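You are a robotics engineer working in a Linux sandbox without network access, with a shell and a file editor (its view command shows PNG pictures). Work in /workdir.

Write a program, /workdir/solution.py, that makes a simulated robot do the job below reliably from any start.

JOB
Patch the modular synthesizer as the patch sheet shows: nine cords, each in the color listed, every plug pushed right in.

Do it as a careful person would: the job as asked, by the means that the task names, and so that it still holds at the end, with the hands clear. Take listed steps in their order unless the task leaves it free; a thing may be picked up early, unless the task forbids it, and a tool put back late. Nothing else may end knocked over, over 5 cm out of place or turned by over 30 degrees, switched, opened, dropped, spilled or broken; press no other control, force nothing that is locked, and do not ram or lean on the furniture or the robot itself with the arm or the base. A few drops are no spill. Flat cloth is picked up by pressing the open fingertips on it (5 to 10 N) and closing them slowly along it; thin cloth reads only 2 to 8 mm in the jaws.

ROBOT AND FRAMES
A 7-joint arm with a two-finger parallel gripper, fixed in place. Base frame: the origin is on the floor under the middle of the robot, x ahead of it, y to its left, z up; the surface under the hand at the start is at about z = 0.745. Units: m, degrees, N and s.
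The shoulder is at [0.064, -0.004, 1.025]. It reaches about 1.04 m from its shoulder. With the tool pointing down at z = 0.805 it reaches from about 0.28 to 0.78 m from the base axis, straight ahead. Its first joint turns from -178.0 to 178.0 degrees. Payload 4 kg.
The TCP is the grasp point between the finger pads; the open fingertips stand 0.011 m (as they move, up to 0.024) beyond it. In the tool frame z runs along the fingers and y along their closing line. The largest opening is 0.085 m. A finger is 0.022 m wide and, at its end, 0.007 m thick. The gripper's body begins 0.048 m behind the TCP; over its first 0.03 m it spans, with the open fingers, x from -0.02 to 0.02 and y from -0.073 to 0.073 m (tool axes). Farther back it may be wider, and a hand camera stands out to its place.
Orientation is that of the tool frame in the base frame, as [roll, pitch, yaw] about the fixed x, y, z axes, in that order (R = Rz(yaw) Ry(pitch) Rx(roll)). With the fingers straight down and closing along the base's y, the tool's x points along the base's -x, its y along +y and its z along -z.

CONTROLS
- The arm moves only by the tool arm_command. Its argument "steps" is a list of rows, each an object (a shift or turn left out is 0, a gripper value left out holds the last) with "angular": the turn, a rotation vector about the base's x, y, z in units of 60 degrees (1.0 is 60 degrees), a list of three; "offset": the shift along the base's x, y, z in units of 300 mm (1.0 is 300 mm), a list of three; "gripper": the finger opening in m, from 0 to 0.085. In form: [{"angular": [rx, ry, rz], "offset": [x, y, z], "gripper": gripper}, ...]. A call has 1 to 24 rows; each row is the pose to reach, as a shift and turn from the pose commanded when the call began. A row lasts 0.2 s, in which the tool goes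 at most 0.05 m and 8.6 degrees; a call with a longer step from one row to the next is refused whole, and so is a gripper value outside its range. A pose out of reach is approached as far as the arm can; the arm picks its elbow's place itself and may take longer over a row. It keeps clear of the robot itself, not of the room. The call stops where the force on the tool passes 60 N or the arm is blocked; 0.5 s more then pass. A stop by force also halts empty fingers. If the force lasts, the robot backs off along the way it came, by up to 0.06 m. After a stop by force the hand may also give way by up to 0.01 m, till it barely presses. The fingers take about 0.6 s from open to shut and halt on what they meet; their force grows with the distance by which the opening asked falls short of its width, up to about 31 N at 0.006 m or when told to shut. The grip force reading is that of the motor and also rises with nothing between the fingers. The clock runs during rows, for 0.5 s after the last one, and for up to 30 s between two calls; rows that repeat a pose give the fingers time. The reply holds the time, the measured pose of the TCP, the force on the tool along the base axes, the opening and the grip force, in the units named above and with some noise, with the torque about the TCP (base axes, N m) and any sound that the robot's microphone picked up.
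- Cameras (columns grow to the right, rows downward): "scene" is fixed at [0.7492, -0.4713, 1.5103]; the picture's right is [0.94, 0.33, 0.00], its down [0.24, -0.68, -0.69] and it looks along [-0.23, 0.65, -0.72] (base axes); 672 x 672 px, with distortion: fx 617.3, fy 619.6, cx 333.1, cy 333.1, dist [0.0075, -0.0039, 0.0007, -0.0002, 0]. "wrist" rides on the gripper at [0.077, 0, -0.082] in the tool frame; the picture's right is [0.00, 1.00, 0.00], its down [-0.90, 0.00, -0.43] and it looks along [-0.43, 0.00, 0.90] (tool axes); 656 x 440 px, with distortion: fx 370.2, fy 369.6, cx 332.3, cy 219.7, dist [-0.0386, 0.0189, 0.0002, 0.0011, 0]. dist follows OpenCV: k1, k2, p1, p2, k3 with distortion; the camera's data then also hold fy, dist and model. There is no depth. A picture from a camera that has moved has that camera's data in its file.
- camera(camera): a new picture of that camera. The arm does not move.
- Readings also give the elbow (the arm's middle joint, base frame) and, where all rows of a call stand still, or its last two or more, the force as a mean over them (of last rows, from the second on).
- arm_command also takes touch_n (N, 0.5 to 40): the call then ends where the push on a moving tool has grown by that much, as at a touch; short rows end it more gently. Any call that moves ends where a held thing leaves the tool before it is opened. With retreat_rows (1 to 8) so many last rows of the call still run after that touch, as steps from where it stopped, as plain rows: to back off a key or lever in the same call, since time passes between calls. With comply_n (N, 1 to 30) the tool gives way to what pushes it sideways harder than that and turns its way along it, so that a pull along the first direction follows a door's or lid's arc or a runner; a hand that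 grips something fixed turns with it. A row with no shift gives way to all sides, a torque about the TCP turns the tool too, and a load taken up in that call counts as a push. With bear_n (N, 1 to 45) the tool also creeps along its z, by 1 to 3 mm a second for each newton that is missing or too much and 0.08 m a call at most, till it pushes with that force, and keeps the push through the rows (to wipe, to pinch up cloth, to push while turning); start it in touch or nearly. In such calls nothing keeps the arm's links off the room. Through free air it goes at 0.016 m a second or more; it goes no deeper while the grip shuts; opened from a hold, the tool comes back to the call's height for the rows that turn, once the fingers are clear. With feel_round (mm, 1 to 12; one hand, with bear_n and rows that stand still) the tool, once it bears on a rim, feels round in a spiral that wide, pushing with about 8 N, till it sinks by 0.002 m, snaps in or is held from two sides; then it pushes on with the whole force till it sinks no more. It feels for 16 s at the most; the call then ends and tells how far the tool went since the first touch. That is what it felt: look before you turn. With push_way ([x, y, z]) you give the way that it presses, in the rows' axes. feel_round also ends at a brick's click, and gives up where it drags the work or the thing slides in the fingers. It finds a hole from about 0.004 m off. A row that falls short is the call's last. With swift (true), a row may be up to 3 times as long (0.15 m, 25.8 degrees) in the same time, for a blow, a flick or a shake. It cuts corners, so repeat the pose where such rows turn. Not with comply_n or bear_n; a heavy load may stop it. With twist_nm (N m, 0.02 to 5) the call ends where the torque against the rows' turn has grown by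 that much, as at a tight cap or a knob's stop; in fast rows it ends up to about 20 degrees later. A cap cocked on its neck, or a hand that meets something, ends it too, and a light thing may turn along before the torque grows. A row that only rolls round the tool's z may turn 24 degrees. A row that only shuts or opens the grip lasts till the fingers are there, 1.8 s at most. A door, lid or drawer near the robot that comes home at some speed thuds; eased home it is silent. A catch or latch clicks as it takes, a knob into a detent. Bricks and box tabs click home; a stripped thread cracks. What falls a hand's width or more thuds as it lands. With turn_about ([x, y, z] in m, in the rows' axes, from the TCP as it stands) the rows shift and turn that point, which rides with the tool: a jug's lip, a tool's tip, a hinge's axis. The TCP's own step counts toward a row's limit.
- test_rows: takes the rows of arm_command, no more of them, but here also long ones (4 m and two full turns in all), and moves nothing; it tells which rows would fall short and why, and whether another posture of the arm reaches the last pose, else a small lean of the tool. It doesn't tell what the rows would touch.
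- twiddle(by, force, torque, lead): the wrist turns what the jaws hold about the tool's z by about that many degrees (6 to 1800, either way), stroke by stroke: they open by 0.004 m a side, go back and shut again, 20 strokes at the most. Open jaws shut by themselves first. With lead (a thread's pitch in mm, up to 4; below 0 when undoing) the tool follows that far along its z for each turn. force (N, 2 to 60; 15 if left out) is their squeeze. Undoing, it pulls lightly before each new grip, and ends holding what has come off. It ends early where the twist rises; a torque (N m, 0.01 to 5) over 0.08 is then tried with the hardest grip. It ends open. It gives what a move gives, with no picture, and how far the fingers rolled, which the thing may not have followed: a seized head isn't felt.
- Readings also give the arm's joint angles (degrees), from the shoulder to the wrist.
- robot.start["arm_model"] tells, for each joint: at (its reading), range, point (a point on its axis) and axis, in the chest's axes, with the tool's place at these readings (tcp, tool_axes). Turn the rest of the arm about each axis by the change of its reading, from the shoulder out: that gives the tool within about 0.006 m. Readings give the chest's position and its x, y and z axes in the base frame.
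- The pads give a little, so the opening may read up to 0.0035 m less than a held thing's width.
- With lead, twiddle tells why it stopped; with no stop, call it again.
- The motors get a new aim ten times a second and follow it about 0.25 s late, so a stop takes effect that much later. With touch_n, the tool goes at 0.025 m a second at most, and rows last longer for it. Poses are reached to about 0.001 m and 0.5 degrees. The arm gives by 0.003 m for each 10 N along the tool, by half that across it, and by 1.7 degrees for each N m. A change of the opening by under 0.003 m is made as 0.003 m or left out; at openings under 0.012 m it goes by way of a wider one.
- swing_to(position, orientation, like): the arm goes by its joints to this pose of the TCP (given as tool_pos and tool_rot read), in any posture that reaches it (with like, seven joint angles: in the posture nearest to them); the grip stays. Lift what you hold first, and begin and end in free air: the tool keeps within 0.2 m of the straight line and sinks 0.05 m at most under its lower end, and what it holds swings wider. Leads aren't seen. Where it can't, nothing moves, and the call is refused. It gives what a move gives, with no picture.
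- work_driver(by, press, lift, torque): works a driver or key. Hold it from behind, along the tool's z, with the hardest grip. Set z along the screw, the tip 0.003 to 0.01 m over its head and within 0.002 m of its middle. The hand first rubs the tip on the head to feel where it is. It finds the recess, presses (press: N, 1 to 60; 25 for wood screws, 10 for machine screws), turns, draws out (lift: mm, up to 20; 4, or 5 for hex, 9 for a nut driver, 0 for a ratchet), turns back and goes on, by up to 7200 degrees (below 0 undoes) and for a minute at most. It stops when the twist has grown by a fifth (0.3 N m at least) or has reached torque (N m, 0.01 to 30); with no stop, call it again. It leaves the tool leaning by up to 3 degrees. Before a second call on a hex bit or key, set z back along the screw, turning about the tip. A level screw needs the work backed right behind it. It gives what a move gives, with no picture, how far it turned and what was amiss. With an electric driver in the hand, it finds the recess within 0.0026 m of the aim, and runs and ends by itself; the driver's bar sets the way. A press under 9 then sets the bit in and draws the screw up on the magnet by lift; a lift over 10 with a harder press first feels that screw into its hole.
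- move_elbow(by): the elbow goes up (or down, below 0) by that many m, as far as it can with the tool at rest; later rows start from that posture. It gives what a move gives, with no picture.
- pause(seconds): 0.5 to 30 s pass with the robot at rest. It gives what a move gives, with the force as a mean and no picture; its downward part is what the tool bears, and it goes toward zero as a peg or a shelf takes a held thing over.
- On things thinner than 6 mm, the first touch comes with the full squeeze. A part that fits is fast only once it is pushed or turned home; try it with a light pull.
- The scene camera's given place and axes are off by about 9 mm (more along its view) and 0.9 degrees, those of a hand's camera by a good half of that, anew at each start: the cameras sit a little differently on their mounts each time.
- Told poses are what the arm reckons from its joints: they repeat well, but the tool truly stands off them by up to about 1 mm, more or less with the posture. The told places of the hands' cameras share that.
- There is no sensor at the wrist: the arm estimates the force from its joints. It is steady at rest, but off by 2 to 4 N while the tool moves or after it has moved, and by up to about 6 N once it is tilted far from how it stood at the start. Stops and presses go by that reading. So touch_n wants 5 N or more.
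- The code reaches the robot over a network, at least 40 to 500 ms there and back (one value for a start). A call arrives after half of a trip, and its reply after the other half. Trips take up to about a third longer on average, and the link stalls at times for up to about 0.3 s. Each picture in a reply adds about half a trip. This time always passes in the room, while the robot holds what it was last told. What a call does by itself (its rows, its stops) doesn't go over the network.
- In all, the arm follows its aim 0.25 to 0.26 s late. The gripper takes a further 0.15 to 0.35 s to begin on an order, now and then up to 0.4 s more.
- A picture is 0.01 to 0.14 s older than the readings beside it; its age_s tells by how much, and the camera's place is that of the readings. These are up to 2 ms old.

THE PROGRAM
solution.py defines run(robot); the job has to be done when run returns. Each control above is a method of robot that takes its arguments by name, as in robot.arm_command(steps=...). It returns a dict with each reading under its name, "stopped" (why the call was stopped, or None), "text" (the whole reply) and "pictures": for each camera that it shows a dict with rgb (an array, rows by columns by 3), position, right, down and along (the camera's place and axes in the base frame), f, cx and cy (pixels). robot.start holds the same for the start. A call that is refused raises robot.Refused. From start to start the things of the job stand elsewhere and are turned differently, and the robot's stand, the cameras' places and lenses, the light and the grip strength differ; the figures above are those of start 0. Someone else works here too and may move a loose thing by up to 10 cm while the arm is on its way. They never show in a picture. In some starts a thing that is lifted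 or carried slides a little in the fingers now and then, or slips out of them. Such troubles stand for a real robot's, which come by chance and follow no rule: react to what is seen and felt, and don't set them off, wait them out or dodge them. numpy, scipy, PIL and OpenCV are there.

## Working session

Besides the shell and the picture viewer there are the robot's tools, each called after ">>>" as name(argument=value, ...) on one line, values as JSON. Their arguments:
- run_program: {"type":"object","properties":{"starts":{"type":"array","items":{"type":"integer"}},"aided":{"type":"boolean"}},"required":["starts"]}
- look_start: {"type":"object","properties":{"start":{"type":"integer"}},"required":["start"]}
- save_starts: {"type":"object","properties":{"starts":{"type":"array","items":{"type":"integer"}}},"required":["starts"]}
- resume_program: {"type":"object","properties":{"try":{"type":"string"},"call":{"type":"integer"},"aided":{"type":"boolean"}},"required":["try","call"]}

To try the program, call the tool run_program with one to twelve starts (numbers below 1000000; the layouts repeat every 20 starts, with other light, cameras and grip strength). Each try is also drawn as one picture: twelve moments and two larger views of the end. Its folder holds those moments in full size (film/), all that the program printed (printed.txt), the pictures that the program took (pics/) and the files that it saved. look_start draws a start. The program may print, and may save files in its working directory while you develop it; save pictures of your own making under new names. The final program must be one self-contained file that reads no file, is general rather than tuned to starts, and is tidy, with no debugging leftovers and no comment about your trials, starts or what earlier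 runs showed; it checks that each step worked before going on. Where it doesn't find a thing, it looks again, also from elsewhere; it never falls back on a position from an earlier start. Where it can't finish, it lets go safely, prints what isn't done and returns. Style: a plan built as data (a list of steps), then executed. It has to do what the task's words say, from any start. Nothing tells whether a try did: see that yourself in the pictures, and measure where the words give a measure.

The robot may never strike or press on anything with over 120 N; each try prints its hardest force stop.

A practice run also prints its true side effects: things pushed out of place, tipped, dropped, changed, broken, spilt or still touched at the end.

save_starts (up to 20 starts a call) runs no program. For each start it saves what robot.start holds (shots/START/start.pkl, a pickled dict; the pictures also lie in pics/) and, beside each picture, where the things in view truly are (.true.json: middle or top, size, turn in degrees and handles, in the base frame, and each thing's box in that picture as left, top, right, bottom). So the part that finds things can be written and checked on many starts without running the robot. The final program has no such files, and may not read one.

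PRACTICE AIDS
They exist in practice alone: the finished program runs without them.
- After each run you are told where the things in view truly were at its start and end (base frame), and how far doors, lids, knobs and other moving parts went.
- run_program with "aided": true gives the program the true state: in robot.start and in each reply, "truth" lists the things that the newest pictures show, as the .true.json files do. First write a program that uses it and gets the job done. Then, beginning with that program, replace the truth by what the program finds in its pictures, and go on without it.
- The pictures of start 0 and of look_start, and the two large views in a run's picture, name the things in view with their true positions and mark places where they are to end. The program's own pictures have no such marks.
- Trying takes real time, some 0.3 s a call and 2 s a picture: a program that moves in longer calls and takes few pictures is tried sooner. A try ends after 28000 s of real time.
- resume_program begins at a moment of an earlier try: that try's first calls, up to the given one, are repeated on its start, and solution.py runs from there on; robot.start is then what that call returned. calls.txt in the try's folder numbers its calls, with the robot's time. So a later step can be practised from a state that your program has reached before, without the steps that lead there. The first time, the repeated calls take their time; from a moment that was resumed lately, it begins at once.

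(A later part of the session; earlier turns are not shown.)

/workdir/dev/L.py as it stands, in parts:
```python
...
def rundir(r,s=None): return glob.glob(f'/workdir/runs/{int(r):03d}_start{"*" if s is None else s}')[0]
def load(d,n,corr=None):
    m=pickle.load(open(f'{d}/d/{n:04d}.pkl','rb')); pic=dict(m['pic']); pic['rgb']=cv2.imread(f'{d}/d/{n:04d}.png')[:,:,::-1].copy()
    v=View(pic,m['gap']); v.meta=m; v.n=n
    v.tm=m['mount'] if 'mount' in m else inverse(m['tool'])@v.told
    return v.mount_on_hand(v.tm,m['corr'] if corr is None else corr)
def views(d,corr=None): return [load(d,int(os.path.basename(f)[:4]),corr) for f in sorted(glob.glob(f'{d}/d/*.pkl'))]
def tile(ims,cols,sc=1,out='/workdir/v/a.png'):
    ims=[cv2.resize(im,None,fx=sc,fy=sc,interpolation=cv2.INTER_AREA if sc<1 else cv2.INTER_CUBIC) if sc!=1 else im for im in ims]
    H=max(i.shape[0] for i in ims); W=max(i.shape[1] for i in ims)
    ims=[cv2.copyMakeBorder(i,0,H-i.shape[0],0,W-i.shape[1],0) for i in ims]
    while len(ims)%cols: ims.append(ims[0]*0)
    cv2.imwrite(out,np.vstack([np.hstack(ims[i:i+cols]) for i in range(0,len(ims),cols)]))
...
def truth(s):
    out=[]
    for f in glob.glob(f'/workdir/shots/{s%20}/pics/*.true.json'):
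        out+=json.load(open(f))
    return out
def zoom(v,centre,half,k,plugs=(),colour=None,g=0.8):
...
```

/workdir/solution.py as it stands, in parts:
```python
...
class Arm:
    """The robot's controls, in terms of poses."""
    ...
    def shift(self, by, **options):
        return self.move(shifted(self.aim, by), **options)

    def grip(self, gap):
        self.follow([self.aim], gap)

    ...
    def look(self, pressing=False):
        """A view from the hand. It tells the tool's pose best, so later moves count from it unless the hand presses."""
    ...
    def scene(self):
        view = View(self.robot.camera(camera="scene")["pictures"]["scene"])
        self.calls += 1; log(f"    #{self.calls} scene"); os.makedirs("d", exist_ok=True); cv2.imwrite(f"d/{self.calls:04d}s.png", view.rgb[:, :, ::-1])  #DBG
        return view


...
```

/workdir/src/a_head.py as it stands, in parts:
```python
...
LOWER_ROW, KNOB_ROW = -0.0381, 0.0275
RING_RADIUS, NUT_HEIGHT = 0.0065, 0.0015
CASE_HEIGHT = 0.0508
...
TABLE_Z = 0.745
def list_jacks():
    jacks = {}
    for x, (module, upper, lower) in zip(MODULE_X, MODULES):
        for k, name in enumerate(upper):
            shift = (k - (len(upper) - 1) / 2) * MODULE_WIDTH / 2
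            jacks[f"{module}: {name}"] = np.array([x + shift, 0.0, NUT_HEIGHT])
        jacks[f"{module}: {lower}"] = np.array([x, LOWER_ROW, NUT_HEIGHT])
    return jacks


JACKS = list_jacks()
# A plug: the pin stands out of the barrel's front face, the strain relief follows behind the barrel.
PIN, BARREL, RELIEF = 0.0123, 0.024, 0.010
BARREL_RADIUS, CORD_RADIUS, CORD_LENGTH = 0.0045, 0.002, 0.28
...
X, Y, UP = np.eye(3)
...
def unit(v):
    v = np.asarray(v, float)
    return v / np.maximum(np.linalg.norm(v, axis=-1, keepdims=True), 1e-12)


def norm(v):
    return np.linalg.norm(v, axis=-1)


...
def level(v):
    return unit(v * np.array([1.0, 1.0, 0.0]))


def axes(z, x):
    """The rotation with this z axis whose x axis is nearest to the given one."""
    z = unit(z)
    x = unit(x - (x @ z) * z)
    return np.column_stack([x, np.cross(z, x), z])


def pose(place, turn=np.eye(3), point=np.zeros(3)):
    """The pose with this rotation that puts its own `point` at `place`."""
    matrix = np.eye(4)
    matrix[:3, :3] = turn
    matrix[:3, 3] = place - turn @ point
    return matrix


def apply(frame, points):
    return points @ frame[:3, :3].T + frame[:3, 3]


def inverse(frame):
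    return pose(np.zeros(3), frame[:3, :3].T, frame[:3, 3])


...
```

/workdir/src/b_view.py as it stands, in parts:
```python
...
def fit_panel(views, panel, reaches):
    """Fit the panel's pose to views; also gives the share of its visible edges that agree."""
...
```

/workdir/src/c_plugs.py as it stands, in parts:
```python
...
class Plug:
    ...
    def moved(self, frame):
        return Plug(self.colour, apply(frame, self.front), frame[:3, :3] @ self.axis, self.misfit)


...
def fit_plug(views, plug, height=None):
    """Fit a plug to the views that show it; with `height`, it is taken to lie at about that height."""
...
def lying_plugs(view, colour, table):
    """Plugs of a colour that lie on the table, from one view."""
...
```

```bash
cd /workdir && for s in 0 14; do grep -E "^(probe|push|cal|stereo|flat|held|after|jack)" runs/009_start$s/log.txt | cut -c1-190; done; grep -E "click|sound|heard" runs/009_start*/log.txt | head -3; N=$(grep -A0 " look" runs/009_start14/log.txt | sed 's/ *#//;s/ .*//' | tail -25 | head -22); echo $N; WCROP=262,190,402,340 python3 dev/m.py 9 14 6 1.55 $(echo $N | awk '{print $1,$2,$4,$6,$8,$10,$12,$14,$16,$18,$20,$21}')
```

```text
cal [ 0.6464  0.2726  0.7967 -0.8508] [ 0.0014 -0.0024  0.0068 -0.0009 -0.0051  0.0024] 0.9444
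stereo Plug(colour='red', front=array([0.57361479, 0.12114128, 0.74908012]), axis=array([-0.83950975,  0.5421572 , -0.03590192]), misfit=0.00018733407499294674)
flat Plug(colour='red', front=array([0.57363683, 0.12112089, 0.74931321]), axis=array([-8.40500981e-01,  5.41810016e-01, -9.12136606e-05]), misfit=0.00019365903993204898)
held Plug(colour='red', front=array([-0.01018883,  0.00096337,  0.03138175]), axis=array([-0.86466832,  0.00364843,  0.50232996]), misfit=0.00019365903993204898)
jack 0.1518
probe 0 0 (-0.0,0.6,4.6|-0.0|-1) (0.5,0.4,2.8|0.3|-2) (-0.1,-0.7,0.5|-0.0|-0) (0.1,0.3,-0.8|0.6|-1) (0.5,0.2,-2.9|0.5|-0) (0.1,0.5,-2.6|2.3|2) (0.0,0.5,-2.6|3.8|3)
probe 0 0.8 (-0.4,0.5,4.3|-0.2|-2) (1.1,1.6,2.6|0.1|-2) (-0.4,0.4,1.3|0.8|-2) (0.1,0.6,-1.3|0.2|-3) (-0.0,0.6,-2.8|0.7|-1) (-0.0,1.4,-2.8|2.2|1) (-0.0,1.4,-2.8|3.7|3)
probe 0 -0.8 (-0.6,-0.8,4.6|0.1|-3) (0.8,-0.7,2.6|0.1|-2) (-0.2,0.2,0.9|0.4|-2) (0.7,-1.3,-1.5|0.0|-2) (-0.8,-1.4,-2.8|0.7|-1) (-0.5,-0.4,-2.7|2.3|2) (-0.4,-0.4,-2.6|3.9|3)
probe 0 1.5 (0.8,0.9,4.8|0.3|-2) (0.2,2.4,2.7|0.2|-3) (-0.1,0.9,1.0|0.5|-3) (-0.0,1.9,-1.7|-0.2|-2) (0.1,0.9,-2.7|0.8|-2) (0.1,2.0,-3.1|1.9|0) (0.0,1.9,-3.1|3.4|2)
probe 0 -1.5 (0.4,-0.8,5.1|0.6|-2) (0.3,-0.6,2.9|0.4|-2) (-0.2,-2.3,0.4|-0.1|-1) (0.6,-1.4,-1.9|-0.4|-1) (-1.1,-1.0,-2.9|0.6|-1) (-0.1,-1.0,-2.7|2.3|2) (-0.1,-1.1,-2.7|3.8|2)
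probe 0.8 0 (1.1,0.8,4.9|0.4|-3) (0.0,-0.7,2.4|-0.1|-2) (1.5,0.6,0.7|0.2|-2) (0.4,0.2,-1.6|-0.1|-2) (1.3,-0.9,-2.8|0.7|-1) (1.1,0.3,-2.9|2.1|1) (0.8,0.6,-2.8|3.7|3)
probe -0.8 0 (-0.1,0.6,4.6|0.1|-2) (-1.5,-0.3,3.3|0.8|-1) (-0.2,-0.4,0.5|0.0|-2) (-1.5,0.5,-1.4|0.1|-2) (-0.2,0.3,-2.8|0.7|-2) (-0.8,0.9,-2.9|2.1|1) (-0.7,0.9,-2.9|3.6|3)
probe 1.4 0 (2.1,-0.0,5.2|0.7|-2) (1.7,-0.4,2.9|0.4|-1) (0.7,-0.2,1.1|0.6|-1) (1.3,0.6,-1.1|0.4|-2) (2.3,0.0,-2.7|0.8|-2) (2.0,0.4,-2.9|2.1|0) (1.5,0.6,-3.0|3.5|3)
probe -1.4 0 (-0.3,0.4,5.2|0.7|-3) (-1.3,0.4,3.2|0.7|-2) (-1.2,-0.4,1.5|1.0|-2) (-2.3,-0.6,-1.4|0.1|-2) (-0.5,-0.1,-2.8|0.7|-2) (-1.2,1.0,-2.8|2.2|1) (-1.2,1.1,-2.9|3.6|2)
push [-0.2  0.2  5.9] [0.9 1.  0.4] [ 1.2 -0.7 -2.6]
push [-0.2  0.2  3.9] [0.7 1.2 0.4] [ 1.6 -1.4 -1.8]
push [-0.6  0.3  2.1] [0.1 1.4 0.6] [ 1.4 -1.1 -1.6]
push [ 0.7 -0.1 -0.3] [0.9 1.3 0.2] [ 1.5 -1.  -1.9]
push [-0.7 -0.3 -2.5] [ 0.1  1.  -0. ] [ 1.3 -0.9 -1.3]
push [-0.  -0.1 -3.1] [0.2 1.  1.4] [ 0.8 -0.8  0. ]
push [ 0.1  0.1 -3. ] [0.3 1.1 3.5] [-0.4 -1.6  4.6]
push [ 0.   0.7 -3.1] [0.3 1.8 5.4] [-1.  -1.8  7.1]
push [-0.   2.  -3.3] [0.3 3.6 7.2] [ 0.  -1.1  8.3]
push [-0.   1.9 -3.3] [0.2 5.1 9.2] [1.3 0.7 9.9]
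push [-0.   2.  -3.3] [ 0.2  6.7 11.2] [ 3.   1.  12.3]
push [ 0.1  1.  -3.3] [ 0.3  7.3 13.2] [ 3.4  0.4 12.8]
push [ 0.1  0.8 -3.3] [ 0.4  7.9 15.2] [ 2.2 -0.3 15.9]
push [ 0.1  0.8 -3.3] [ 0.5  8.6 17.2] [ 2.7  0.3 18.5]
push [ 0.1  0.9 -3.5] [ 0.5  9.3 19. ] [ 2.  0. 21.]
push [ 0.3  0.3 -4.7] [ 0.8  9.4 19.8] [ 2.5 -0.2 21.6]
push [ 0.4 -0.3 -6.9] [ 1.2  9.  19.6] [ 2.8 -0.2 22.3]
push [ 0.4 -0.4 -9.1] [ 1.5  8.6 19.4] [ 1.6 -0.1 22.4]
push [ 0.4 -0.4 -9.1] [ 1.5  8.  15.4] [ 2.7 -0.8 18.1]
push [ 0.2 -1.4 -9.4] [ 1.6  6.7 11.1] [ 3.5 -0.4 11.9]
push [ 0.2 -1.7 -9.5] [1.8 5.3 7. ] [4.3 0.  7. ]
after [ 0.0971 -0.1227 -0.0479] [ 0.0521 -0.9986  0.    ] 0.0005
cal [ 0.5096  0.3848  0.7953 -0.7698] [ 0.0035 -0.0003 -0.008   0.0001 -0.0053  0.0033] 0.8571
stereo Plug(colour='red', front=array([0.46108433, 0.22218645, 0.7482185 ]), axis=array([-0.70246941,  0.70922966, -0.05941395]), misfit=0.0001386713986432957)
flat Plug(colour='red', front=array([0.46099903, 0.22225624, 0.7484355 ]), axis=array([-7.05661830e-01,  7.08548743e-01, -2.45599379e-04]), misfit=0.0001610017340816252)
held Plug(colour='red', front=array([-0.01026342,  0.00011146,  0.03258865]), axis=array([-0.86438886,  0.0023934 ,  0.50281824]), misfit=0.0001610017340816252)
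jack 0.9828
probe 0 0 (0.2,0.2,5.6|0.1|0) (-0.6,-0.6,3.6|0.1|0) (0.2,-0.1,0.8|-0.7|1) (-0.1,0.3,-0.4|0.1|1) (0.1,1.1,-2.2|0.3|0) (-0.1,0.0,-3.1|0.9|3) (-0.1,0.1,-4.1|1.5|5)
probe 0 0.8 (-0.2,0.8,4.3|-0.2|1) (-0.2,0.4,3.0|0.5|-0) (-0.2,0.7,0.6|0.1|0) (0.2,0.9,-1.6|-0.1|0) (0.1,0.8,-1.8|1.7|4) (-0.4,0.7,-3.6|1.4|4) (-0.4,0.8,-3.9|2.6|5)
probe 0 -0.8 (-0.4,0.4,5.0|0.5|-0) (0.4,-1.2,2.4|-0.1|0) (-0.1,-1.4,0.9|0.4|1) (0.2,-0.4,-0.9|0.6|0) (-0.0,0.2,-2.2|1.3|1) (-0.4,-0.7,-3.5|1.5|4) (-0.4,-0.8,-4.1|2.4|5)
probe 0 1.5 (-0.6,0.6,4.8|0.3|-1) (0.4,1.4,2.3|-0.2|0) (0.3,1.6,0.5|0.0|1) (-0.5,2.1,-0.6|0.9|2) (-0.4,1.8,-0.6|2.9|5) (-0.4,1.9,-0.5|4.5|7)
probe 0 -1.5 (-0.3,-0.5,4.5|-0.0|-1) (0.1,-1.8,2.7|0.2|-0) (-0.2,-1.3,0.3|-0.2|-1) (-0.1,-1.2,-1.2|0.3|0) (-0.3,-1.1,-2.8|0.7|1) (-0.1,-1.1,-3.6|1.4|3) (-0.1,-1.2,-4.0|2.5|4)
probe 0.8 0 (-0.1,-0.5,4.8|0.3|-0) (1.3,-0.2,2.9|0.4|1) (1.0,-0.5,0.6|0.1|0) (0.5,0.8,-0.3|1.2|4) (0.3,-0.4,-1.4|2.1|5) (0.2,-0.8,-1.7|3.3|8)
probe -0.8 0 (-0.4,0.2,4.2|-0.3|0) (-1.1,0.5,3.5|1.0|-0) (-0.3,0.0,1.0|0.5|-0) (-1.3,0.0,-0.9|0.6|2) (-0.7,-0.4,-2.1|1.4|2) (-0.8,-0.2,-2.1|2.9|6) (-0.4,-0.2,-4.1|2.4|4)
probe 1.4 0 (1.3,0.5,4.2|-0.3|0) (0.9,0.2,2.7|0.2|1) (1.4,0.1,0.8|0.3|-0) (1.5,-0.3,-0.6|0.9|0) (0.4,-0.3,-1.8|1.7|4) (-0.1,-0.2,-3.7|1.3|4) (-0.1,-0.2,-3.9|2.6|4)
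probe -1.4 0 (-0.5,0.4,4.5|-0.0|-2) (-2.0,-0.1,2.7|0.2|0) (-1.0,-0.5,0.9|0.4|1) (-1.5,1.1,-1.0|0.5|0) (-0.6,-0.4,-3.0|0.5|2) (-0.3,-0.2,-3.8|1.2|3) (-0.5,-0.2,-4.3|2.2|4)
push [ 0.5 -0.2  5.8] [ 0.2 -0.5  0.3] [0.  3.5 0.5]
push [-0.8  0.3  3.5] [-0.7 -0.1 -0. ] [-0.9  2.4  0.6]
push [ 0.6 -0.2  1.8] [ 0.  -0.4  0.3] [-0.1  2.9 -1.3]
push [-0.2  0.2  0.2] [-0.3 -0.2  0.7] [-0.2  3.1  0.1]
push [-0.6 -0.  -1.8] [-0.9 -0.2  0.7] [-0.2  2.1  0.5]
push [-0.2  0.  -3.4] [-1.  -0.2  1.1] [-1.3  3.7  2.5]
push [-0.1  0.1 -4.1] [-1.1 -0.1  2.4] [-2.7  1.6  4.3]
push [-0.5  0.  -4.6] [-1.6 -0.1  3.9] [-2.3  3.1  6.9]
push [-0.4  0.5 -5.3] [-1.9  0.4  5.2] [-3.6  2.5  7.6]
push [-0.4  0.7 -8.2] [-2.2  1.   4.3] [-2.4  3.9  5.9]
push [-0.3  0.7 -8.5] [-2.5  1.6  6. ] [-2.8  3.5  8.7]
push [-0.1  0.6 -8.8] [-2.5  2.   7.7] [-3.1  4.4 11. ]
push [-0.1  0.6 -9. ] [-2.6  2.5  9.5] [-2.2  4.8 13.6]
push [-0.2  0.5 -9.8] [-2.8  2.9 10.7] [-2.9  3.8 16.5]
push [  0.1   0.6 -10.4] [-2.6  3.4 12.1] [-3.3  3.6 19.1]
push [  0.4   0.7 -10.2] [-2.3  4.  14.3] [-2.1  2.4 20.8]
push [  0.3   0.8 -10.5] [-2.   4.7 16. ] [-2.6  2.3 22.3]
push [  0.3   0.7 -14.6] [-1.8  5.3 13.9] [-0.2  5.  19.3]
push [  0.3   0.7 -14.7] [-1.5  5.3  9.8] [ 0.6  6.8 12.4]
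push [  0.2   0.3 -14.7] [-1.3  5.5  5.8] [2.9 8.9 6.1]
push [  0.1   0.2 -14.7] [-1.2  5.6  1.8] [ 4.8 10.3  0.2]
after [-0.0083 -0.1909 -0.0484] [-9.203e-01  3.911e-01 -1.000e-04] 0.0002
after [ 0.1097 -0.1157 -0.0478] [ 0.2503 -0.9682 -0.    ] 0.0005
after [-0.0286  0.0196 -0.0478] [ 8.339e-01 -5.519e-01  1.000e-04] 0.0005
runs/009_start14/log.txt:    #152 rows1 t=126.7 w=211 [0.482, 0.381, 0.8198] [ 2.4  3.7 13. ] F [-0.2, 5.0, 19.3] 0.0092 [  18   62  -42  132  158   75 -143] heard: snap
102 -- 104 -- 112 -- 114 -- 122 -- 124 -- 132 -- 134 -- 153 -- 158 -- 160 --Traceback (most recent call last):
  File "/workdir/dev/m.py", line 10, in <module>
    f=glob.glob(f'{d}/d/{int(n):04d}*.png')[0]; im=cv2.imread(f)
                         ~~~^^^
ValueError: invalid literal for int() with base 10: '--'
```

View /workdir/v/a.png

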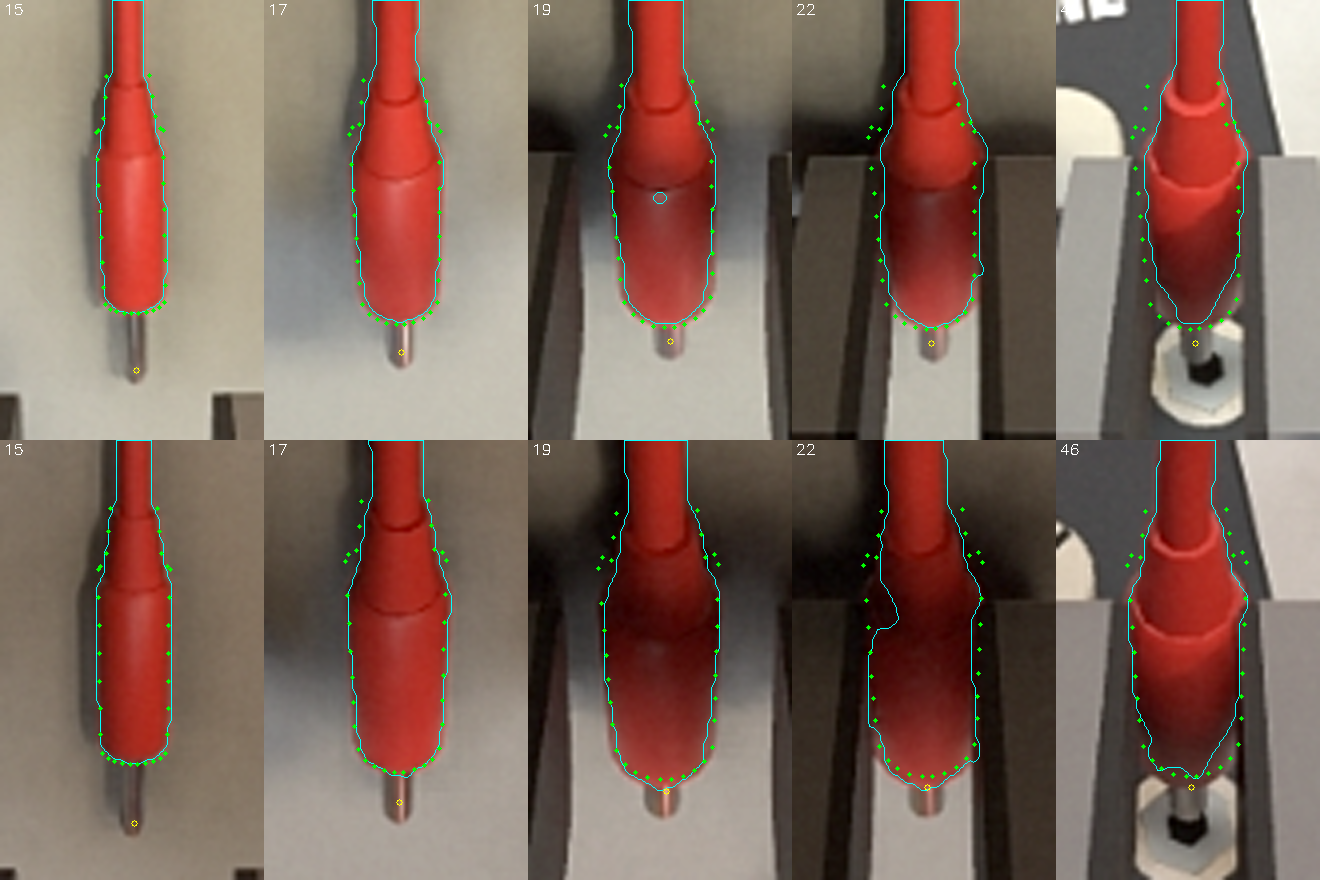

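```bash
cd /workdir && ls runs/009_start14/d/*[0-9].png | sed 's/.*\///;s/.png//' | tr '\n' ' '; WCROP=252,150,412,330 python3 dev/m.py 9 14 6 1.38 22 44 47 55 75 86 153 158 160 && cp v/a.png v/b.png; python3 dev/m.py 9 14 2 1 163 165;  python3 -c "
import cv2,numpy as np;a,b=cv2.imread('v/b.png'),cv2.imread('v/a.png');cv2.imwrite('v/a.png',np.vstack([a[:,:1312],b]))"; grep -E "^    #(14[5-9]|15|16)" runs/009_start14/log.txt | cut -c1-170
```

```text
0002 0004 0006 0008 0010 0012 0014 0016 0018 0021 0023 0026 0032 0041 0043 0046 0054 0056 0064 0066 0074 0076 0083 0085 0093 0095 0102 0104 0112 0114 0122 0124 0132 0134 0153 0158 0160 0163 0166     #15 rows6 t=23.2 w=16 [0.4788, 0.2049, 0.8073] [0.1 0.5 0.6] F [-2.1, -0.5, -0.2] 0.0171 [-14  59 -46  86  13  61 -72]
    #16 look [0.4 0.1 0.3] [ 0.2 -0.2  0.3]
    #145 rows1 t=121.2 w=202 [0.4816, 0.3811, 0.8258] [-0.3  2.4  5.6] F [-2.8, 3.5, 8.7] 0.0092 [  17   62  -43  132  159   75 -143]
    #146 rows1 t=122.0 w=204 [0.4818, 0.3809, 0.8256] [0.1 2.7 7.3] F [-3.1, 4.4, 11.0] 0.0092 [  17   62  -43  132  158   75 -143]
    #147 rows1 t=122.8 w=205 [0.4816, 0.3807, 0.8252] [0.2 2.8 8.9] F [-2.2, 4.8, 13.6] 0.0092 [  17   62  -43  132  159   75 -143]
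    #148 rows1 t=123.5 w=206 [0.4814, 0.3807, 0.8244] [ 0.2  2.9 10. ] F [-2.9, 3.8, 16.5] 0.0092 [  17   62  -42  132  159   76 -143]
    #149 rows1 t=124.3 w=207 [0.4819, 0.381, 0.8241] [ 0.8  3.4 11.5] F [-3.3, 3.6, 19.1] 0.0092 [  17   62  -42  132  158   74 -143]
    #150 rows1 t=125.1 w=208 [0.4821, 0.3805, 0.8241] [ 1.4  3.2 13.5] F [-2.1, 2.4, 20.8] 0.0092 [  17   62  -42  132  159   75 -143]
    #151 rows1 t=125.9 w=209 [0.4821, 0.3805, 0.8238] [ 2.   3.2 15.1] F [-2.6, 2.3, 22.3] 0.0092 [  17   62  -42  132  159   75 -143]
    #152 rows1 t=126.7 w=211 [0.482, 0.381, 0.8198] [ 2.4  3.7 13. ] F [-0.2, 5.0, 19.3] 0.0092 [  18   62  -42  132  158   75 -143] heard: snap
    #153 look [ 2.   3.3 12.8] [ 1.4 -1.5 -0.1]
    #154 rows1 t=127.6 w=212 [0.4822, 0.3809, 0.8199] [2.8 3.6 9.2] F [0.6, 6.8, 12.4] 0.0092 [  17   62  -42  132  159   74 -143]
    #155 rows1 t=128.5 w=214 [0.482, 0.3809, 0.82] [3.3 3.8 5.3] F [2.9, 8.9, 6.1] 0.0092 [  17   62  -42  132  158   74 -143]
    #156 rows1 t=129.3 w=215 [0.482, 0.3807, 0.82] [3.7 3.9 1.5] F [4.8, 10.3, 0.2] 0.0092 [  17   62  -42  132  158   74 -143]
    #157 rows1 t=131.2 w=217 [0.482, 0.3808, 0.82] [3.7 4.  1.5] F [-0.6, 2.0, 1.1] 0.016 [  17   62  -42  132  158   74 -143]
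    #158 look [3.6 3.6 1.4] [ 0.6 -0.4 -0.2]
    #159 rows3 t=132.5 w=218 [0.4543, 0.3592, 0.8371] [ 0.2 -0.1  0.3] F [-0.1, 3.2, -0.1] 0.016 [  17   60  -44  138  156   78 -144]
    #160 look [-0.  -0.5  0.3] [ 0.2 -0.  -0.1]
    #161 scene
    #162 rows10 t=136.5 w=221 [0.4285, 0.2488, 0.9709] [0.3 0.5 0.4] F [-0.4, 1.0, 0.0] 0.016 [  62   10   38  119  152  -32 -138]
    #163 look [0.2 0.6 0.2] [-0.2 -0.2 -0. ]
    #164 scene
    #165 rows3 t=138.1 w=222 [0.5144, 0.165, 0.9707] [-0.1 -0.3 -0. ] F [-1.4, 1.3, 1.2] 0.016 [  40   17   38  111  139  -43 -112]
    #166 look [ 0.8 -0.9  0.5] [0.2 0.1 0. ]Traceback (most recent call last):
  File "/workdir/dev/m.py", line 10, in <module>
    f=glob.glob(f'{d}/d/{int(n):04d}*.png')[0]; im=cv2.imread(f)
      ~~~~~~~~~~~~~~~~~~~~~~~~~~~~~~~~~~~~~^^^
IndexError: list index out of range
Traceback (most recent call last):
  File "/workdir/dev/m.py", line 10, in <module>
    f=glob.glob(f'{d}/d/{int(n):04d}*.png')[0]; im=cv2.imread(f)
      ~~~~~~~~~~~~~~~~~~~~~~~~~~~~~~~~~~~~~^^^
IndexError: list index out of range
Traceback (most recent call last):
  File "<string>", line 2, in <module>
    import cv2,numpy as np;a,b=cv2.imread('v/b.png'),cv2.imread('v/a.png');cv2.imwrite('v/a.png',np.vstack([a[:,:1312],b]))
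                                                                                                 ~~~~~~~~~^^^^^^^^^^^^^^^^
ValueError: all the input array dimensions except for the concatenation axis must match exactly, but along dimension 1, the array at index 0 has size 1312 and the array at index 1 has size 1320
```

```bash
cd /workdir && WCROP=252,150,412,330 python3 dev/m.py 9 14 6 1.38 21 41 43 46 54 83 153 158 160 && cp v/a.png v/b.png; python3 dev/m.py 9 14 2 1 163 166;  python3 -c "
import cv2,numpy as np;a,b=cv2.imread('v/b.png'),cv2.imread('v/a.png');cv2.imwrite('v/a.png',np.vstack([a[:,:1312],b]))"
```

```text
(no output)
```

View /workdir/v/a.png

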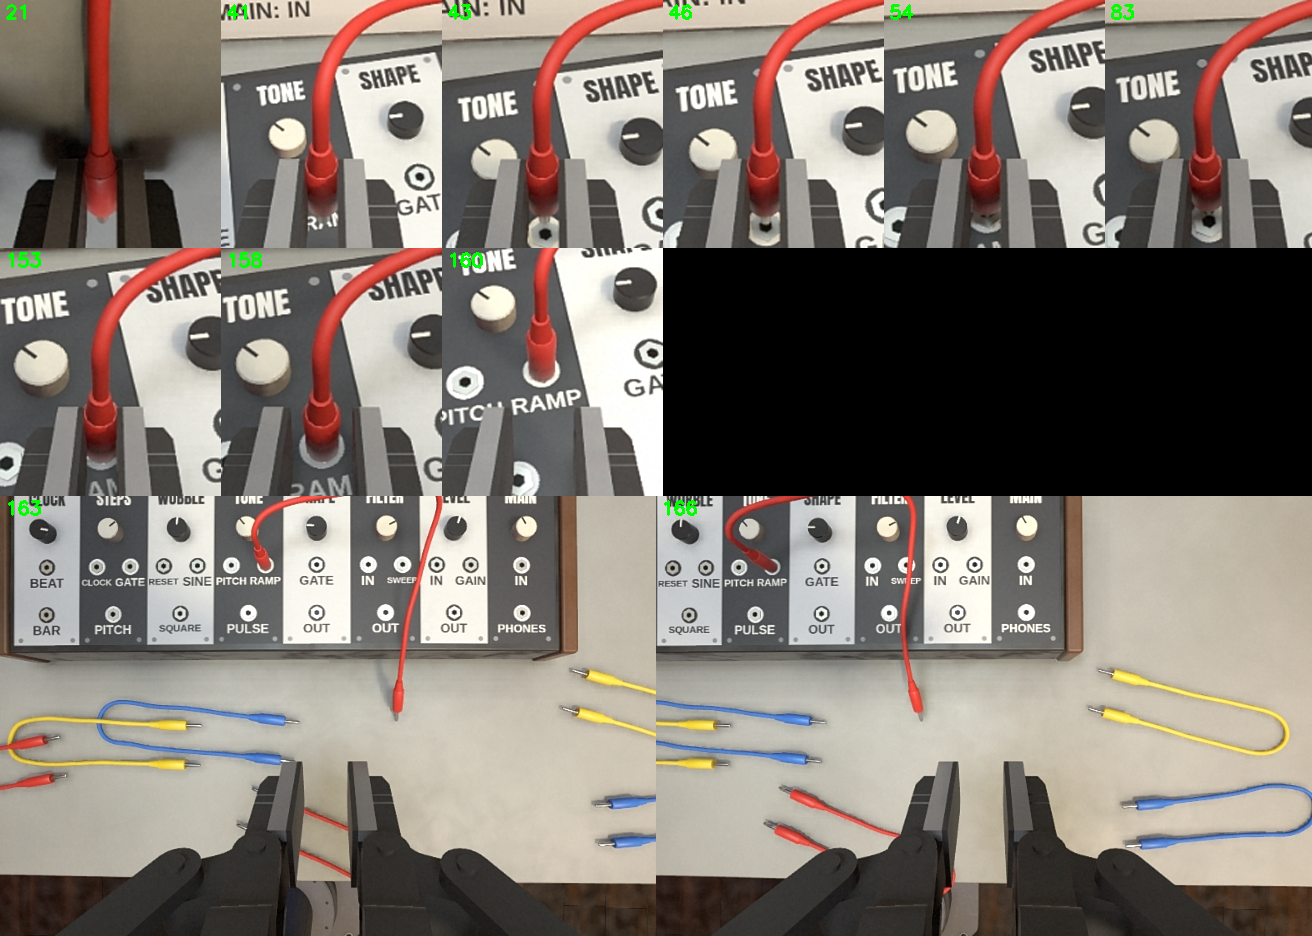

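```bash
cd /workdir && cut -c1-130 runs/006_start2/printed.txt | head -30; grep -n "tip now\|snap\|heard\|felt" runs/004_start2/printed.txt | cut -c1-420; cat runs/006_start2/calls.txt | head -5 | cut -c1-200; grep -E "^    #(13[5-9]|14|15[0-4])" runs/009_start0/log.txt | cut -c1-100 | tail -12; python3 -c "
import pickle;st=pickle.load(open('shots/0/start.pkl','rb'));print(st.keys());print(st['text'][:900])"
```

```text
dn cmd -2.0 at [-0.1  0.  -2.1] [-1.4, -1.0, -0.6] [0.36, -0.3, -0.26] 0.0093
dn cmd -4.0 at [ 0.  0. -4.] [-1.4, -2.0, 0.0] [0.29, -0.18, -0.06] 0.0093
dn cmd -6.0 at [ 0.1  0.1 -5.4] [1.1, 0.3, 2.4] [0.13, 0.03, 0.04] 0.0093
dn cmd -8.0 at [ 0.1  0.1 -6.4] [-0.3, -0.3, 5.1] [0.14, -0.13, -0.04] 0.0093
dn cmd -10.0 at [ 0.  0. -7.] [-0.2, -0.8, 6.4] [0.21, -0.13, 0.02] 0.0093
dn cmd -12.0 at [-0.2 -0.1 -7.6] [-0.5, -2.5, 6.9] [0.53, -0.26, 0.12] 0.0093
dn cmd -14.0 at [  0.    0.  -10.5] [-0.9, -2.0, 5.4] [0.51, -0.37, -0.14] 0.0093
dn cmd -16.0 at [ -0.1   0.  -10.8] [-1.6, -2.2, 8.2] [0.49, -0.41, -0.19] 0.0093
dn cmd -18.0 at [ -0.2  -0.2 -11.6] [-1.0, -2.8, 11.2] [0.57, -0.35, -0.19] 0.0093
dn cmd -20.0 at [ -0.3  -0.2 -12. ] [-1.6, -4.0, 13.7] [0.55, -0.42, -0.16] 0.0093
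dn cmd -22.0 at [ -0.2  -0.1 -12.5] [-1.0, -5.0, 16.0] [0.63, -0.46, 0.06] 0.0093
dn cmd -24.0 at [  0.1   0.6 -12.9] [-0.5, -3.0, 17.9] [0.71, -0.58, 0.0] 0.0093
dn cmd -26.0 at [  0.4   1.  -13.3] [-2.7, -3.6, 19.4] [0.77, -0.74, -0.17] 0.0093
pic 1 wrist 
up cmd -24.0 at [  0.6   1.1 -13.3] [-2.5, -2.2, 16.8] [0.78, -0.74, -0.17] 0.0093
up cmd -22.0 at [  0.7   1.1 -13.4] [-2.2, -1.8, 13.5] [0.74, -0.69, -0.15] 0.0093
up cmd -20.0 at [  0.8   1.2 -13.4] [-2.4, -1.5, 10.7] [0.71, -0.66, -0.21] 0.0093
up cmd -18.0 at [  0.7   1.2 -13.3] [-0.7, -0.5, 7.5] [0.67, -0.65, -0.21] 0.0093
up cmd -16.0 at [  0.7   1.2 -13.2] [-0.3, -0.2, 4.0] [0.65, -0.65, -0.19] 0.0093
up cmd -14.0 at [  0.8   1.1 -13.1] [-1.4, 0.6, 0.9] [0.64, -0.56, -0.18] 0.0093
up cmd -12.0 at [  0.5   0.6 -12.9] [-1.0, 2.7, -2.0] [0.43, -0.45, -0.36] 0.0093
up cmd -10.0 at [  0.6   0.7 -12.7] [-1.5, 0.8, -8.8] [0.25, -0.34, -0.38] 0.0093
up cmd -8.0 at [ 0.5  0.6 -8.8] [-3.0, -0.1, -5.4] [0.26, -0.28, -0.5] 0.0093
up cmd -6.0 at [ 0.6  0.7 -5. ] [-0.4, 0.7, -0.9] [0.28, -0.24, -0.3] 0.0093
up cmd -4.0 at [ 0.3 -0.3 -4.2] [0.6, 0.7, -2.0] [0.45, -0.17, -0.21] 0.0093
up cmd -2.0 at [ 0.3 -0.1 -2.2] [0.2, -0.6, -1.7] [0.36, -0.29, -0.23] 0.0093
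pic 2 wrist 
24:tip now [ 0.0028025   0.00367239 -0.01002579]
1 2.1 s swing_to
2 3.7 s arm_command
3 3.9 s camera
4 4.1 s camera
5 5.7 s arm_command
    #143 rows1 t=139.6 w=216 [0.6169, 0.2714, 0.8328] [1.1 0.3 3.6] F [-0.4, -1.6, 4.6] 0.0092 [  3 
    #144 rows1 t=140.5 w=217 [0.6173, 0.2717, 0.8327] [1.4 0.6 5.4] F [-1.0, -1.8, 7.1] 0.0092 [  3 
    #145 rows1 t=141.4 w=219 [0.6184, 0.2724, 0.8325] [2.8 1.5 7.1] F [0.0, -1.1, 8.3] 0.0092 [  3  
    #146 rows1 t=142.3 w=220 [0.6186, 0.2723, 0.8326] [4.1 2.3 9.1] F [1.3, 0.7, 9.9] 0.0092 [  3  5
    #147 rows1 t=143.2 w=221 [0.6183, 0.2722, 0.8324] [ 5.1  2.9 10.9] F [3.0, 1.0, 12.3] 0.0092 [  
    #148 rows1 t=144.2 w=222 [0.6176, 0.2718, 0.8325] [ 5.5  3.2 12.8] F [3.4, 0.4, 12.8] 0.0092 [  
    #149 rows1 t=145.1 w=223 [0.6175, 0.2716, 0.8325] [ 5.9  3.3 14.7] F [2.2, -0.3, 15.9] 0.0092 [ 
    #150 rows1 t=146.1 w=224 [0.6176, 0.2715, 0.8325] [ 6.4  3.4 16.6] F [2.7, 0.3, 18.5] 0.0092 [  
    #151 rows1 t=147.0 w=225 [0.6176, 0.2715, 0.8323] [ 6.9  3.5 18.3] F [2.0, 0.0, 21.0] 0.0092 [  
    #152 rows1 t=147.9 w=227 [0.6173, 0.2714, 0.8312] [ 7.1  3.5 19.1] F [2.5, -0.2, 21.6] 0.0092 [ 
    #153 rows1 t=148.8 w=228 [0.6168, 0.271, 0.829] [ 6.9  3.1 18.9] F [2.8, -0.2, 22.3] 0.0092 [  4
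    #154 rows1 t=149.7 w=229 [0.6171, 0.2708, 0.827] [ 7.   2.6 18.9] F [1.6, -0.1, 22.4] 0.0092 [  
dict_keys(['stopped', 'text', 'time', 'tool_pos', 'tool_rot', 'wrist_force', 'ft_torque', 'finger_gap', 'gripper_force', 'joint angles', 'elbow', 'chest position', 'chest axes', 'pictures', 'arm_model'])
time: 0.0
tool_pos: [0.3352, 0.3147, 1.0835]
tool_rot: [-180.0, 0.0, 180.0]
wrist_force: [0.0, 0.0, 0.0]
ft_torque: [0.0, 0.0, 0.0]
finger_gap: 0.0852
gripper_force: 0.0
joint angles: [46.6, 14.7, -2.7, 82.4, 0.7, 82.9, 130.7]
elbow: [0.1369, 0.0739, 1.4319]
chest position: [0.0002, 0.0, 1.0247]
chest axes: [[1.0, 0.0004, 0.0], [-0.0004, 1.0, 0.0], [0.0, 0.0, 1.0]]
```

```bash
cd /workdir/dev && cat > t11.py <<'EOF'
from L import *
out=[]
for s in (0,3,6,8,14):
    d=rundir(7,s); P,c=pickle.load(open(d+'/cal2.pkl','rb')); V=views(d,c)
    T=[t for f in truth(s) for t in ([f] if isinstance(f,dict) else [])] or [t for f in glob.glob(f'/workdir/shots/{s}/pics/*.true.json') for t in json.load(open(f))['things']]
    for v in (V[0],V[1],V[4]):
      for col in ('yellow','blue'):
        for p in lying_plugs(v,col,TABLE_Z):
            for t in T:
                if t['name']==col+' synth plug' and norm(np.array(t['centre'])-p.middle)<0.01: e=np.array(t['centre'])-p.front; out.append([e@p.axis,e@np.cross(UP,p.axis),p.misfit])
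out=np.array(out)*1e3; print(len(out),out.mean(0),out.std(0))
d=rundir(9,14); P,c=pickle.load(open(d+'/cal.pkl','rb')); ims=[]
h=Plug('red',np.array([-0.01026342,0,0.03258865]),unit([-0.86438886,0,0.50281824]))
for n in (46,134,153,158):
    v=load(d,n); p=h.moved(v.tool); ims.append(zoom(v,p.middle,(26,55),5,[p]))
v=load(d,160); P2,sh=fit_panel([v],P,(0.003,0.0015)); p=Plug('red',apply(P2,JACKS['TONE: RAMP']),-UP); print(P2[2,3],sh); ims.append(zoom(v,p.middle,(26,55),5,[p],'red'))
f=fit_plug([v,load(d,163),load(d,166)],p); print(apply(inverse(P2),f.front)-JACKS['TONE: RAMP'],f.axis)
tile(ims,5)
EOF
python3 t11.py
```

```text
164 [-7.9941  0.1481  0.3206] [1.5469 0.7638 0.1013]
0.7953214756452089 0.9973684210526316
[0.0001 0.0009 0.0015] [ 0.0444  0.084  -0.9955]
```

View /workdir/v/a.png

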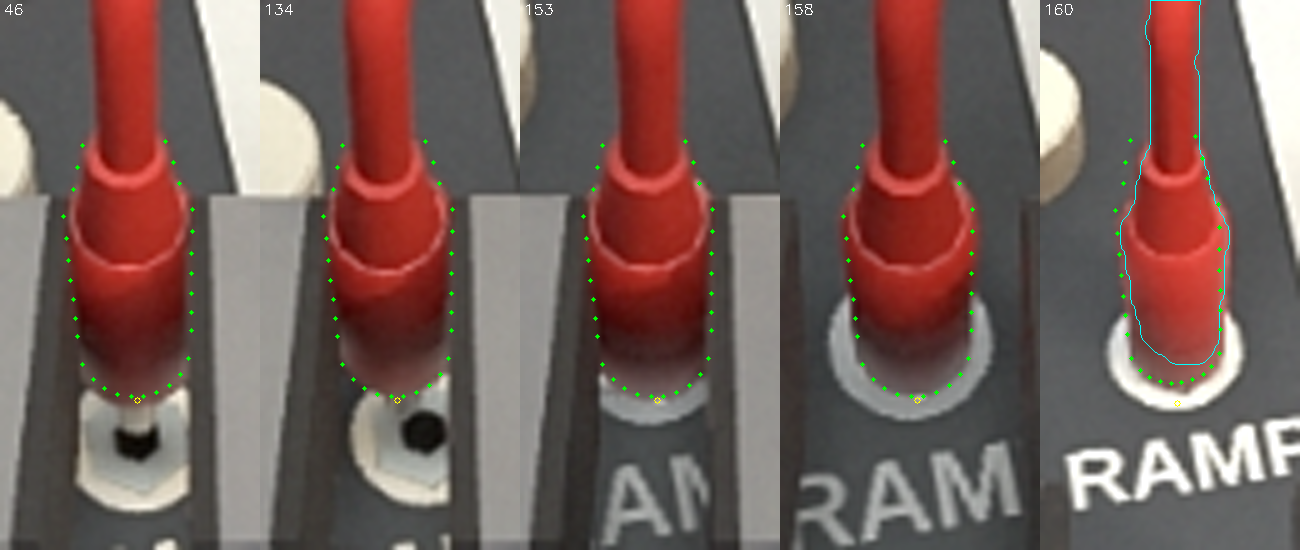

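```bash
cd /workdir && sed -i 's/PIN, BARREL, RELIEF = 0.0123, 0.024, 0.010/PIN, BARREL, RELIEF = 0.0143, 0.024, 0.010/; s/RING_RADIUS, NUT_HEIGHT = 0.0065, 0.0015/RING_RADIUS = 0.0065/; s/0.0, NUT_HEIGHT\]/0.0, 0.0]/; s/LOWER_ROW, NUT_HEIGHT\]/LOWER_ROW, 0.0]/' src/a_head.py && cat > dev/e8.py <<'EOF'
def run(robot):
    arm=Arm(robot); P,arm.correction=pickle.load(open('/workdir/runs/009_start14/cal.pkl','rb')); arm.mounts=[pickle.load(open('/workdir/runs/009_start14/d/0153.pkl','rb'))['mount']]
    arm.shift(UP*0.0055); arm.grip(0.016); arm.look(); h=level(arm.pose[:3,2])
    arm.shift(UP*0.012+h*0.003); arm.grip(0); arm.look(); p0=arm.pose[:3,3].copy(); F=axes(UP,np.cross(h,UP))
    for k in range(20):
        arm.shift(-UP*0.002-h*0.0004); r=arm.reply; print(k,((arm.pose[:3,3]-p0)@F*1e3).round(1),(arm.force@F).round(1),r['finger_gap'],r['gripper_force'],'snap' in r['text'])
        if k%6==5: arm.look(True)
        if arm.force[2]>42: break
    arm.look(True); arm.scene()
EOF
cat src/*.py dev/e8.py > solution.py; sed -n 143,147p runs/009_start14/calls.txt
```

```text
143 119.6 s arm_command
144 120.4 s arm_command
145 121.2 s arm_command
146 122.0 s arm_command
147 122.8 s arm_command
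```

>>> resume_program(try="009_start14", call=145)

```text
start 14: the program ran to its end; ended at 142 s after 31 calls; force stops 0; side effects: modular is still touched; red patch a is still touched; picture: runs/010_start14/film.png
truly, at the start (base frame, m): yellow synth cord middle [0.102, 0.541, 0.749]; yellow synth plug middle [0.133, 0.452, 0.75], turned -13.0 degrees; yellow synth plug middle [0.166, 0.468, 0.75], turned -36.0 degrees; yellow synth cord middle [0.268, 0.42, 0.749]; yellow synth plug middle [0.321, 0.341, 0.75], turned -136.0 degrees; yellow synth plug middle [0.347, 0.365, 0.75], turned -93.0 degrees; yellow synth cord middle [0.687, 0.039, 0.748]; yellow synth plug middle [0.622, 0.111, 0.75], turned 32.0 degrees; yellow synth plug middle [0.653, 0.129, 0.75], turned -154.0 degrees; blue synth cord middle [0.34, 0.368, 0.748]; blue synth plug middle [0.387, 0.283, 0.75], turned -141.0 degrees; blue synth plug middle [0.415, 0.306, 0.75], turned 40.0 degrees; blue synth cord middle [0.65, -0.043, 0.748]; blue synth plug middle [0.565, 0.002, 0.75], turned 53.0 degrees; blue synth plug middle [0.588, 0.03, 0.75], turned 51.0 degrees; blue synth cord middle [0.212, 0.649, 0.748]
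truly, at the end (base frame, m): yellow synth cord middle [0.102, 0.541, 0.749]; yellow synth plug middle [0.133, 0.452, 0.75], turned -13.0 degrees; yellow synth plug middle [0.166, 0.468, 0.75], turned -36.0 degrees; yellow synth cord middle [0.687, 0.039, 0.748]; yellow synth plug middle [0.622, 0.111, 0.75], turned 32.0 degrees; yellow synth plug middle [0.653, 0.129, 0.75], turned -154.0 degrees; blue synth cord middle [0.34, 0.368, 0.748]; blue synth plug middle [0.387, 0.283, 0.75], turned -141.0 degrees; blue synth plug middle [0.415, 0.306, 0.75], turned 40.0 degrees; blue synth cord middle [0.65, -0.043, 0.748]; blue synth plug middle [0.565, 0.002, 0.75], turned 53.0 degrees; blue synth plug middle [0.588, 0.03, 0.75], turned 51.0 degrees; blue synth cord middle [0.212, 0.649, 0.748]; blue synth plug middle [0.264, 0.568, 0.75], turned -138.0 degrees; blue synth plug middle [0.29, 0.592, 0.75], turned 43.0 degrees; red synth cord middle [0.555, 0.332, 0.837]
0 [-0.   0.4 -0.2] [-3.2 -1.6  3.2] 0.0053 35.6 False
1 [ 0.   0.4 -0.2] [-3.3 -0.6  5.8] 0.0053 35.4 False
2 [-0.1  0.5 -0.3] [-2.9 -2.2  8.9] 0.0053 35.2 False
3 [-0.1  0.9 -0.6] [-3.1 -2.8 11.4] 0.0053 35.1 False
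4 [-0.1  0.8 -0.8] [-3.7 -2.3 14. ] 0.0053 35.9 False
5 [-0.1  0.9 -0.9] [-3.8 -2.8 16.7] 0.0053 35.0 False
6 [-0.1  0.9 -1. ] [-2.8 -2.2 19.7] 0.0053 35.3 False
7 [-0.2  1.  -1.1] [-2.5 -2.8 21.6] 0.0053 35.1 False
8 [-0.2  1.1 -1.3] [-2.9 -3.8 24.4] 0.0053 35.7 False
9 [-0.3  0.7 -2. ] [-3.3 -3.2 25.4] 0.0053 35.3 False
10 [-0.3  0.7 -2.2] [-2.9 -3.3 27.5] 0.0053 35.2 False
11 [-0.4  0.6 -2.4] [-2.7 -4.2 30.4] 0.0053 35.0 False
12 [-0.4  0.5 -2.7] [-2.6 -5.7 33.2] 0.0053 35.0 False
13 [ -0.1  -7.6 -14.6] [-2.9 -3.1  2.4] 0.0 29.8 False
14 [ -0.1  -7.  -21.7] [ -4.3 -10.2  15.3] 0.0 27.7 False
15 [ -0.   -7.2 -21.8] [ -4.1 -11.4  18.5] 0.0 28.1 False
16 [ -0.1  -7.3 -21.9] [ -3.3 -11.7  21.8] 0.0 28.1 False
17 [ -0.   -7.3 -21.9] [ -3.  -12.9  24.9] 0.0 28.5 False
18 [ -0.1  -7.4 -22. ] [ -2.5 -13.7  28.1] 0.0 27.8 False
19 [  0.   -7.4 -22. ] [ -1.7 -12.8  29.7] 0.0 27.8 False
```

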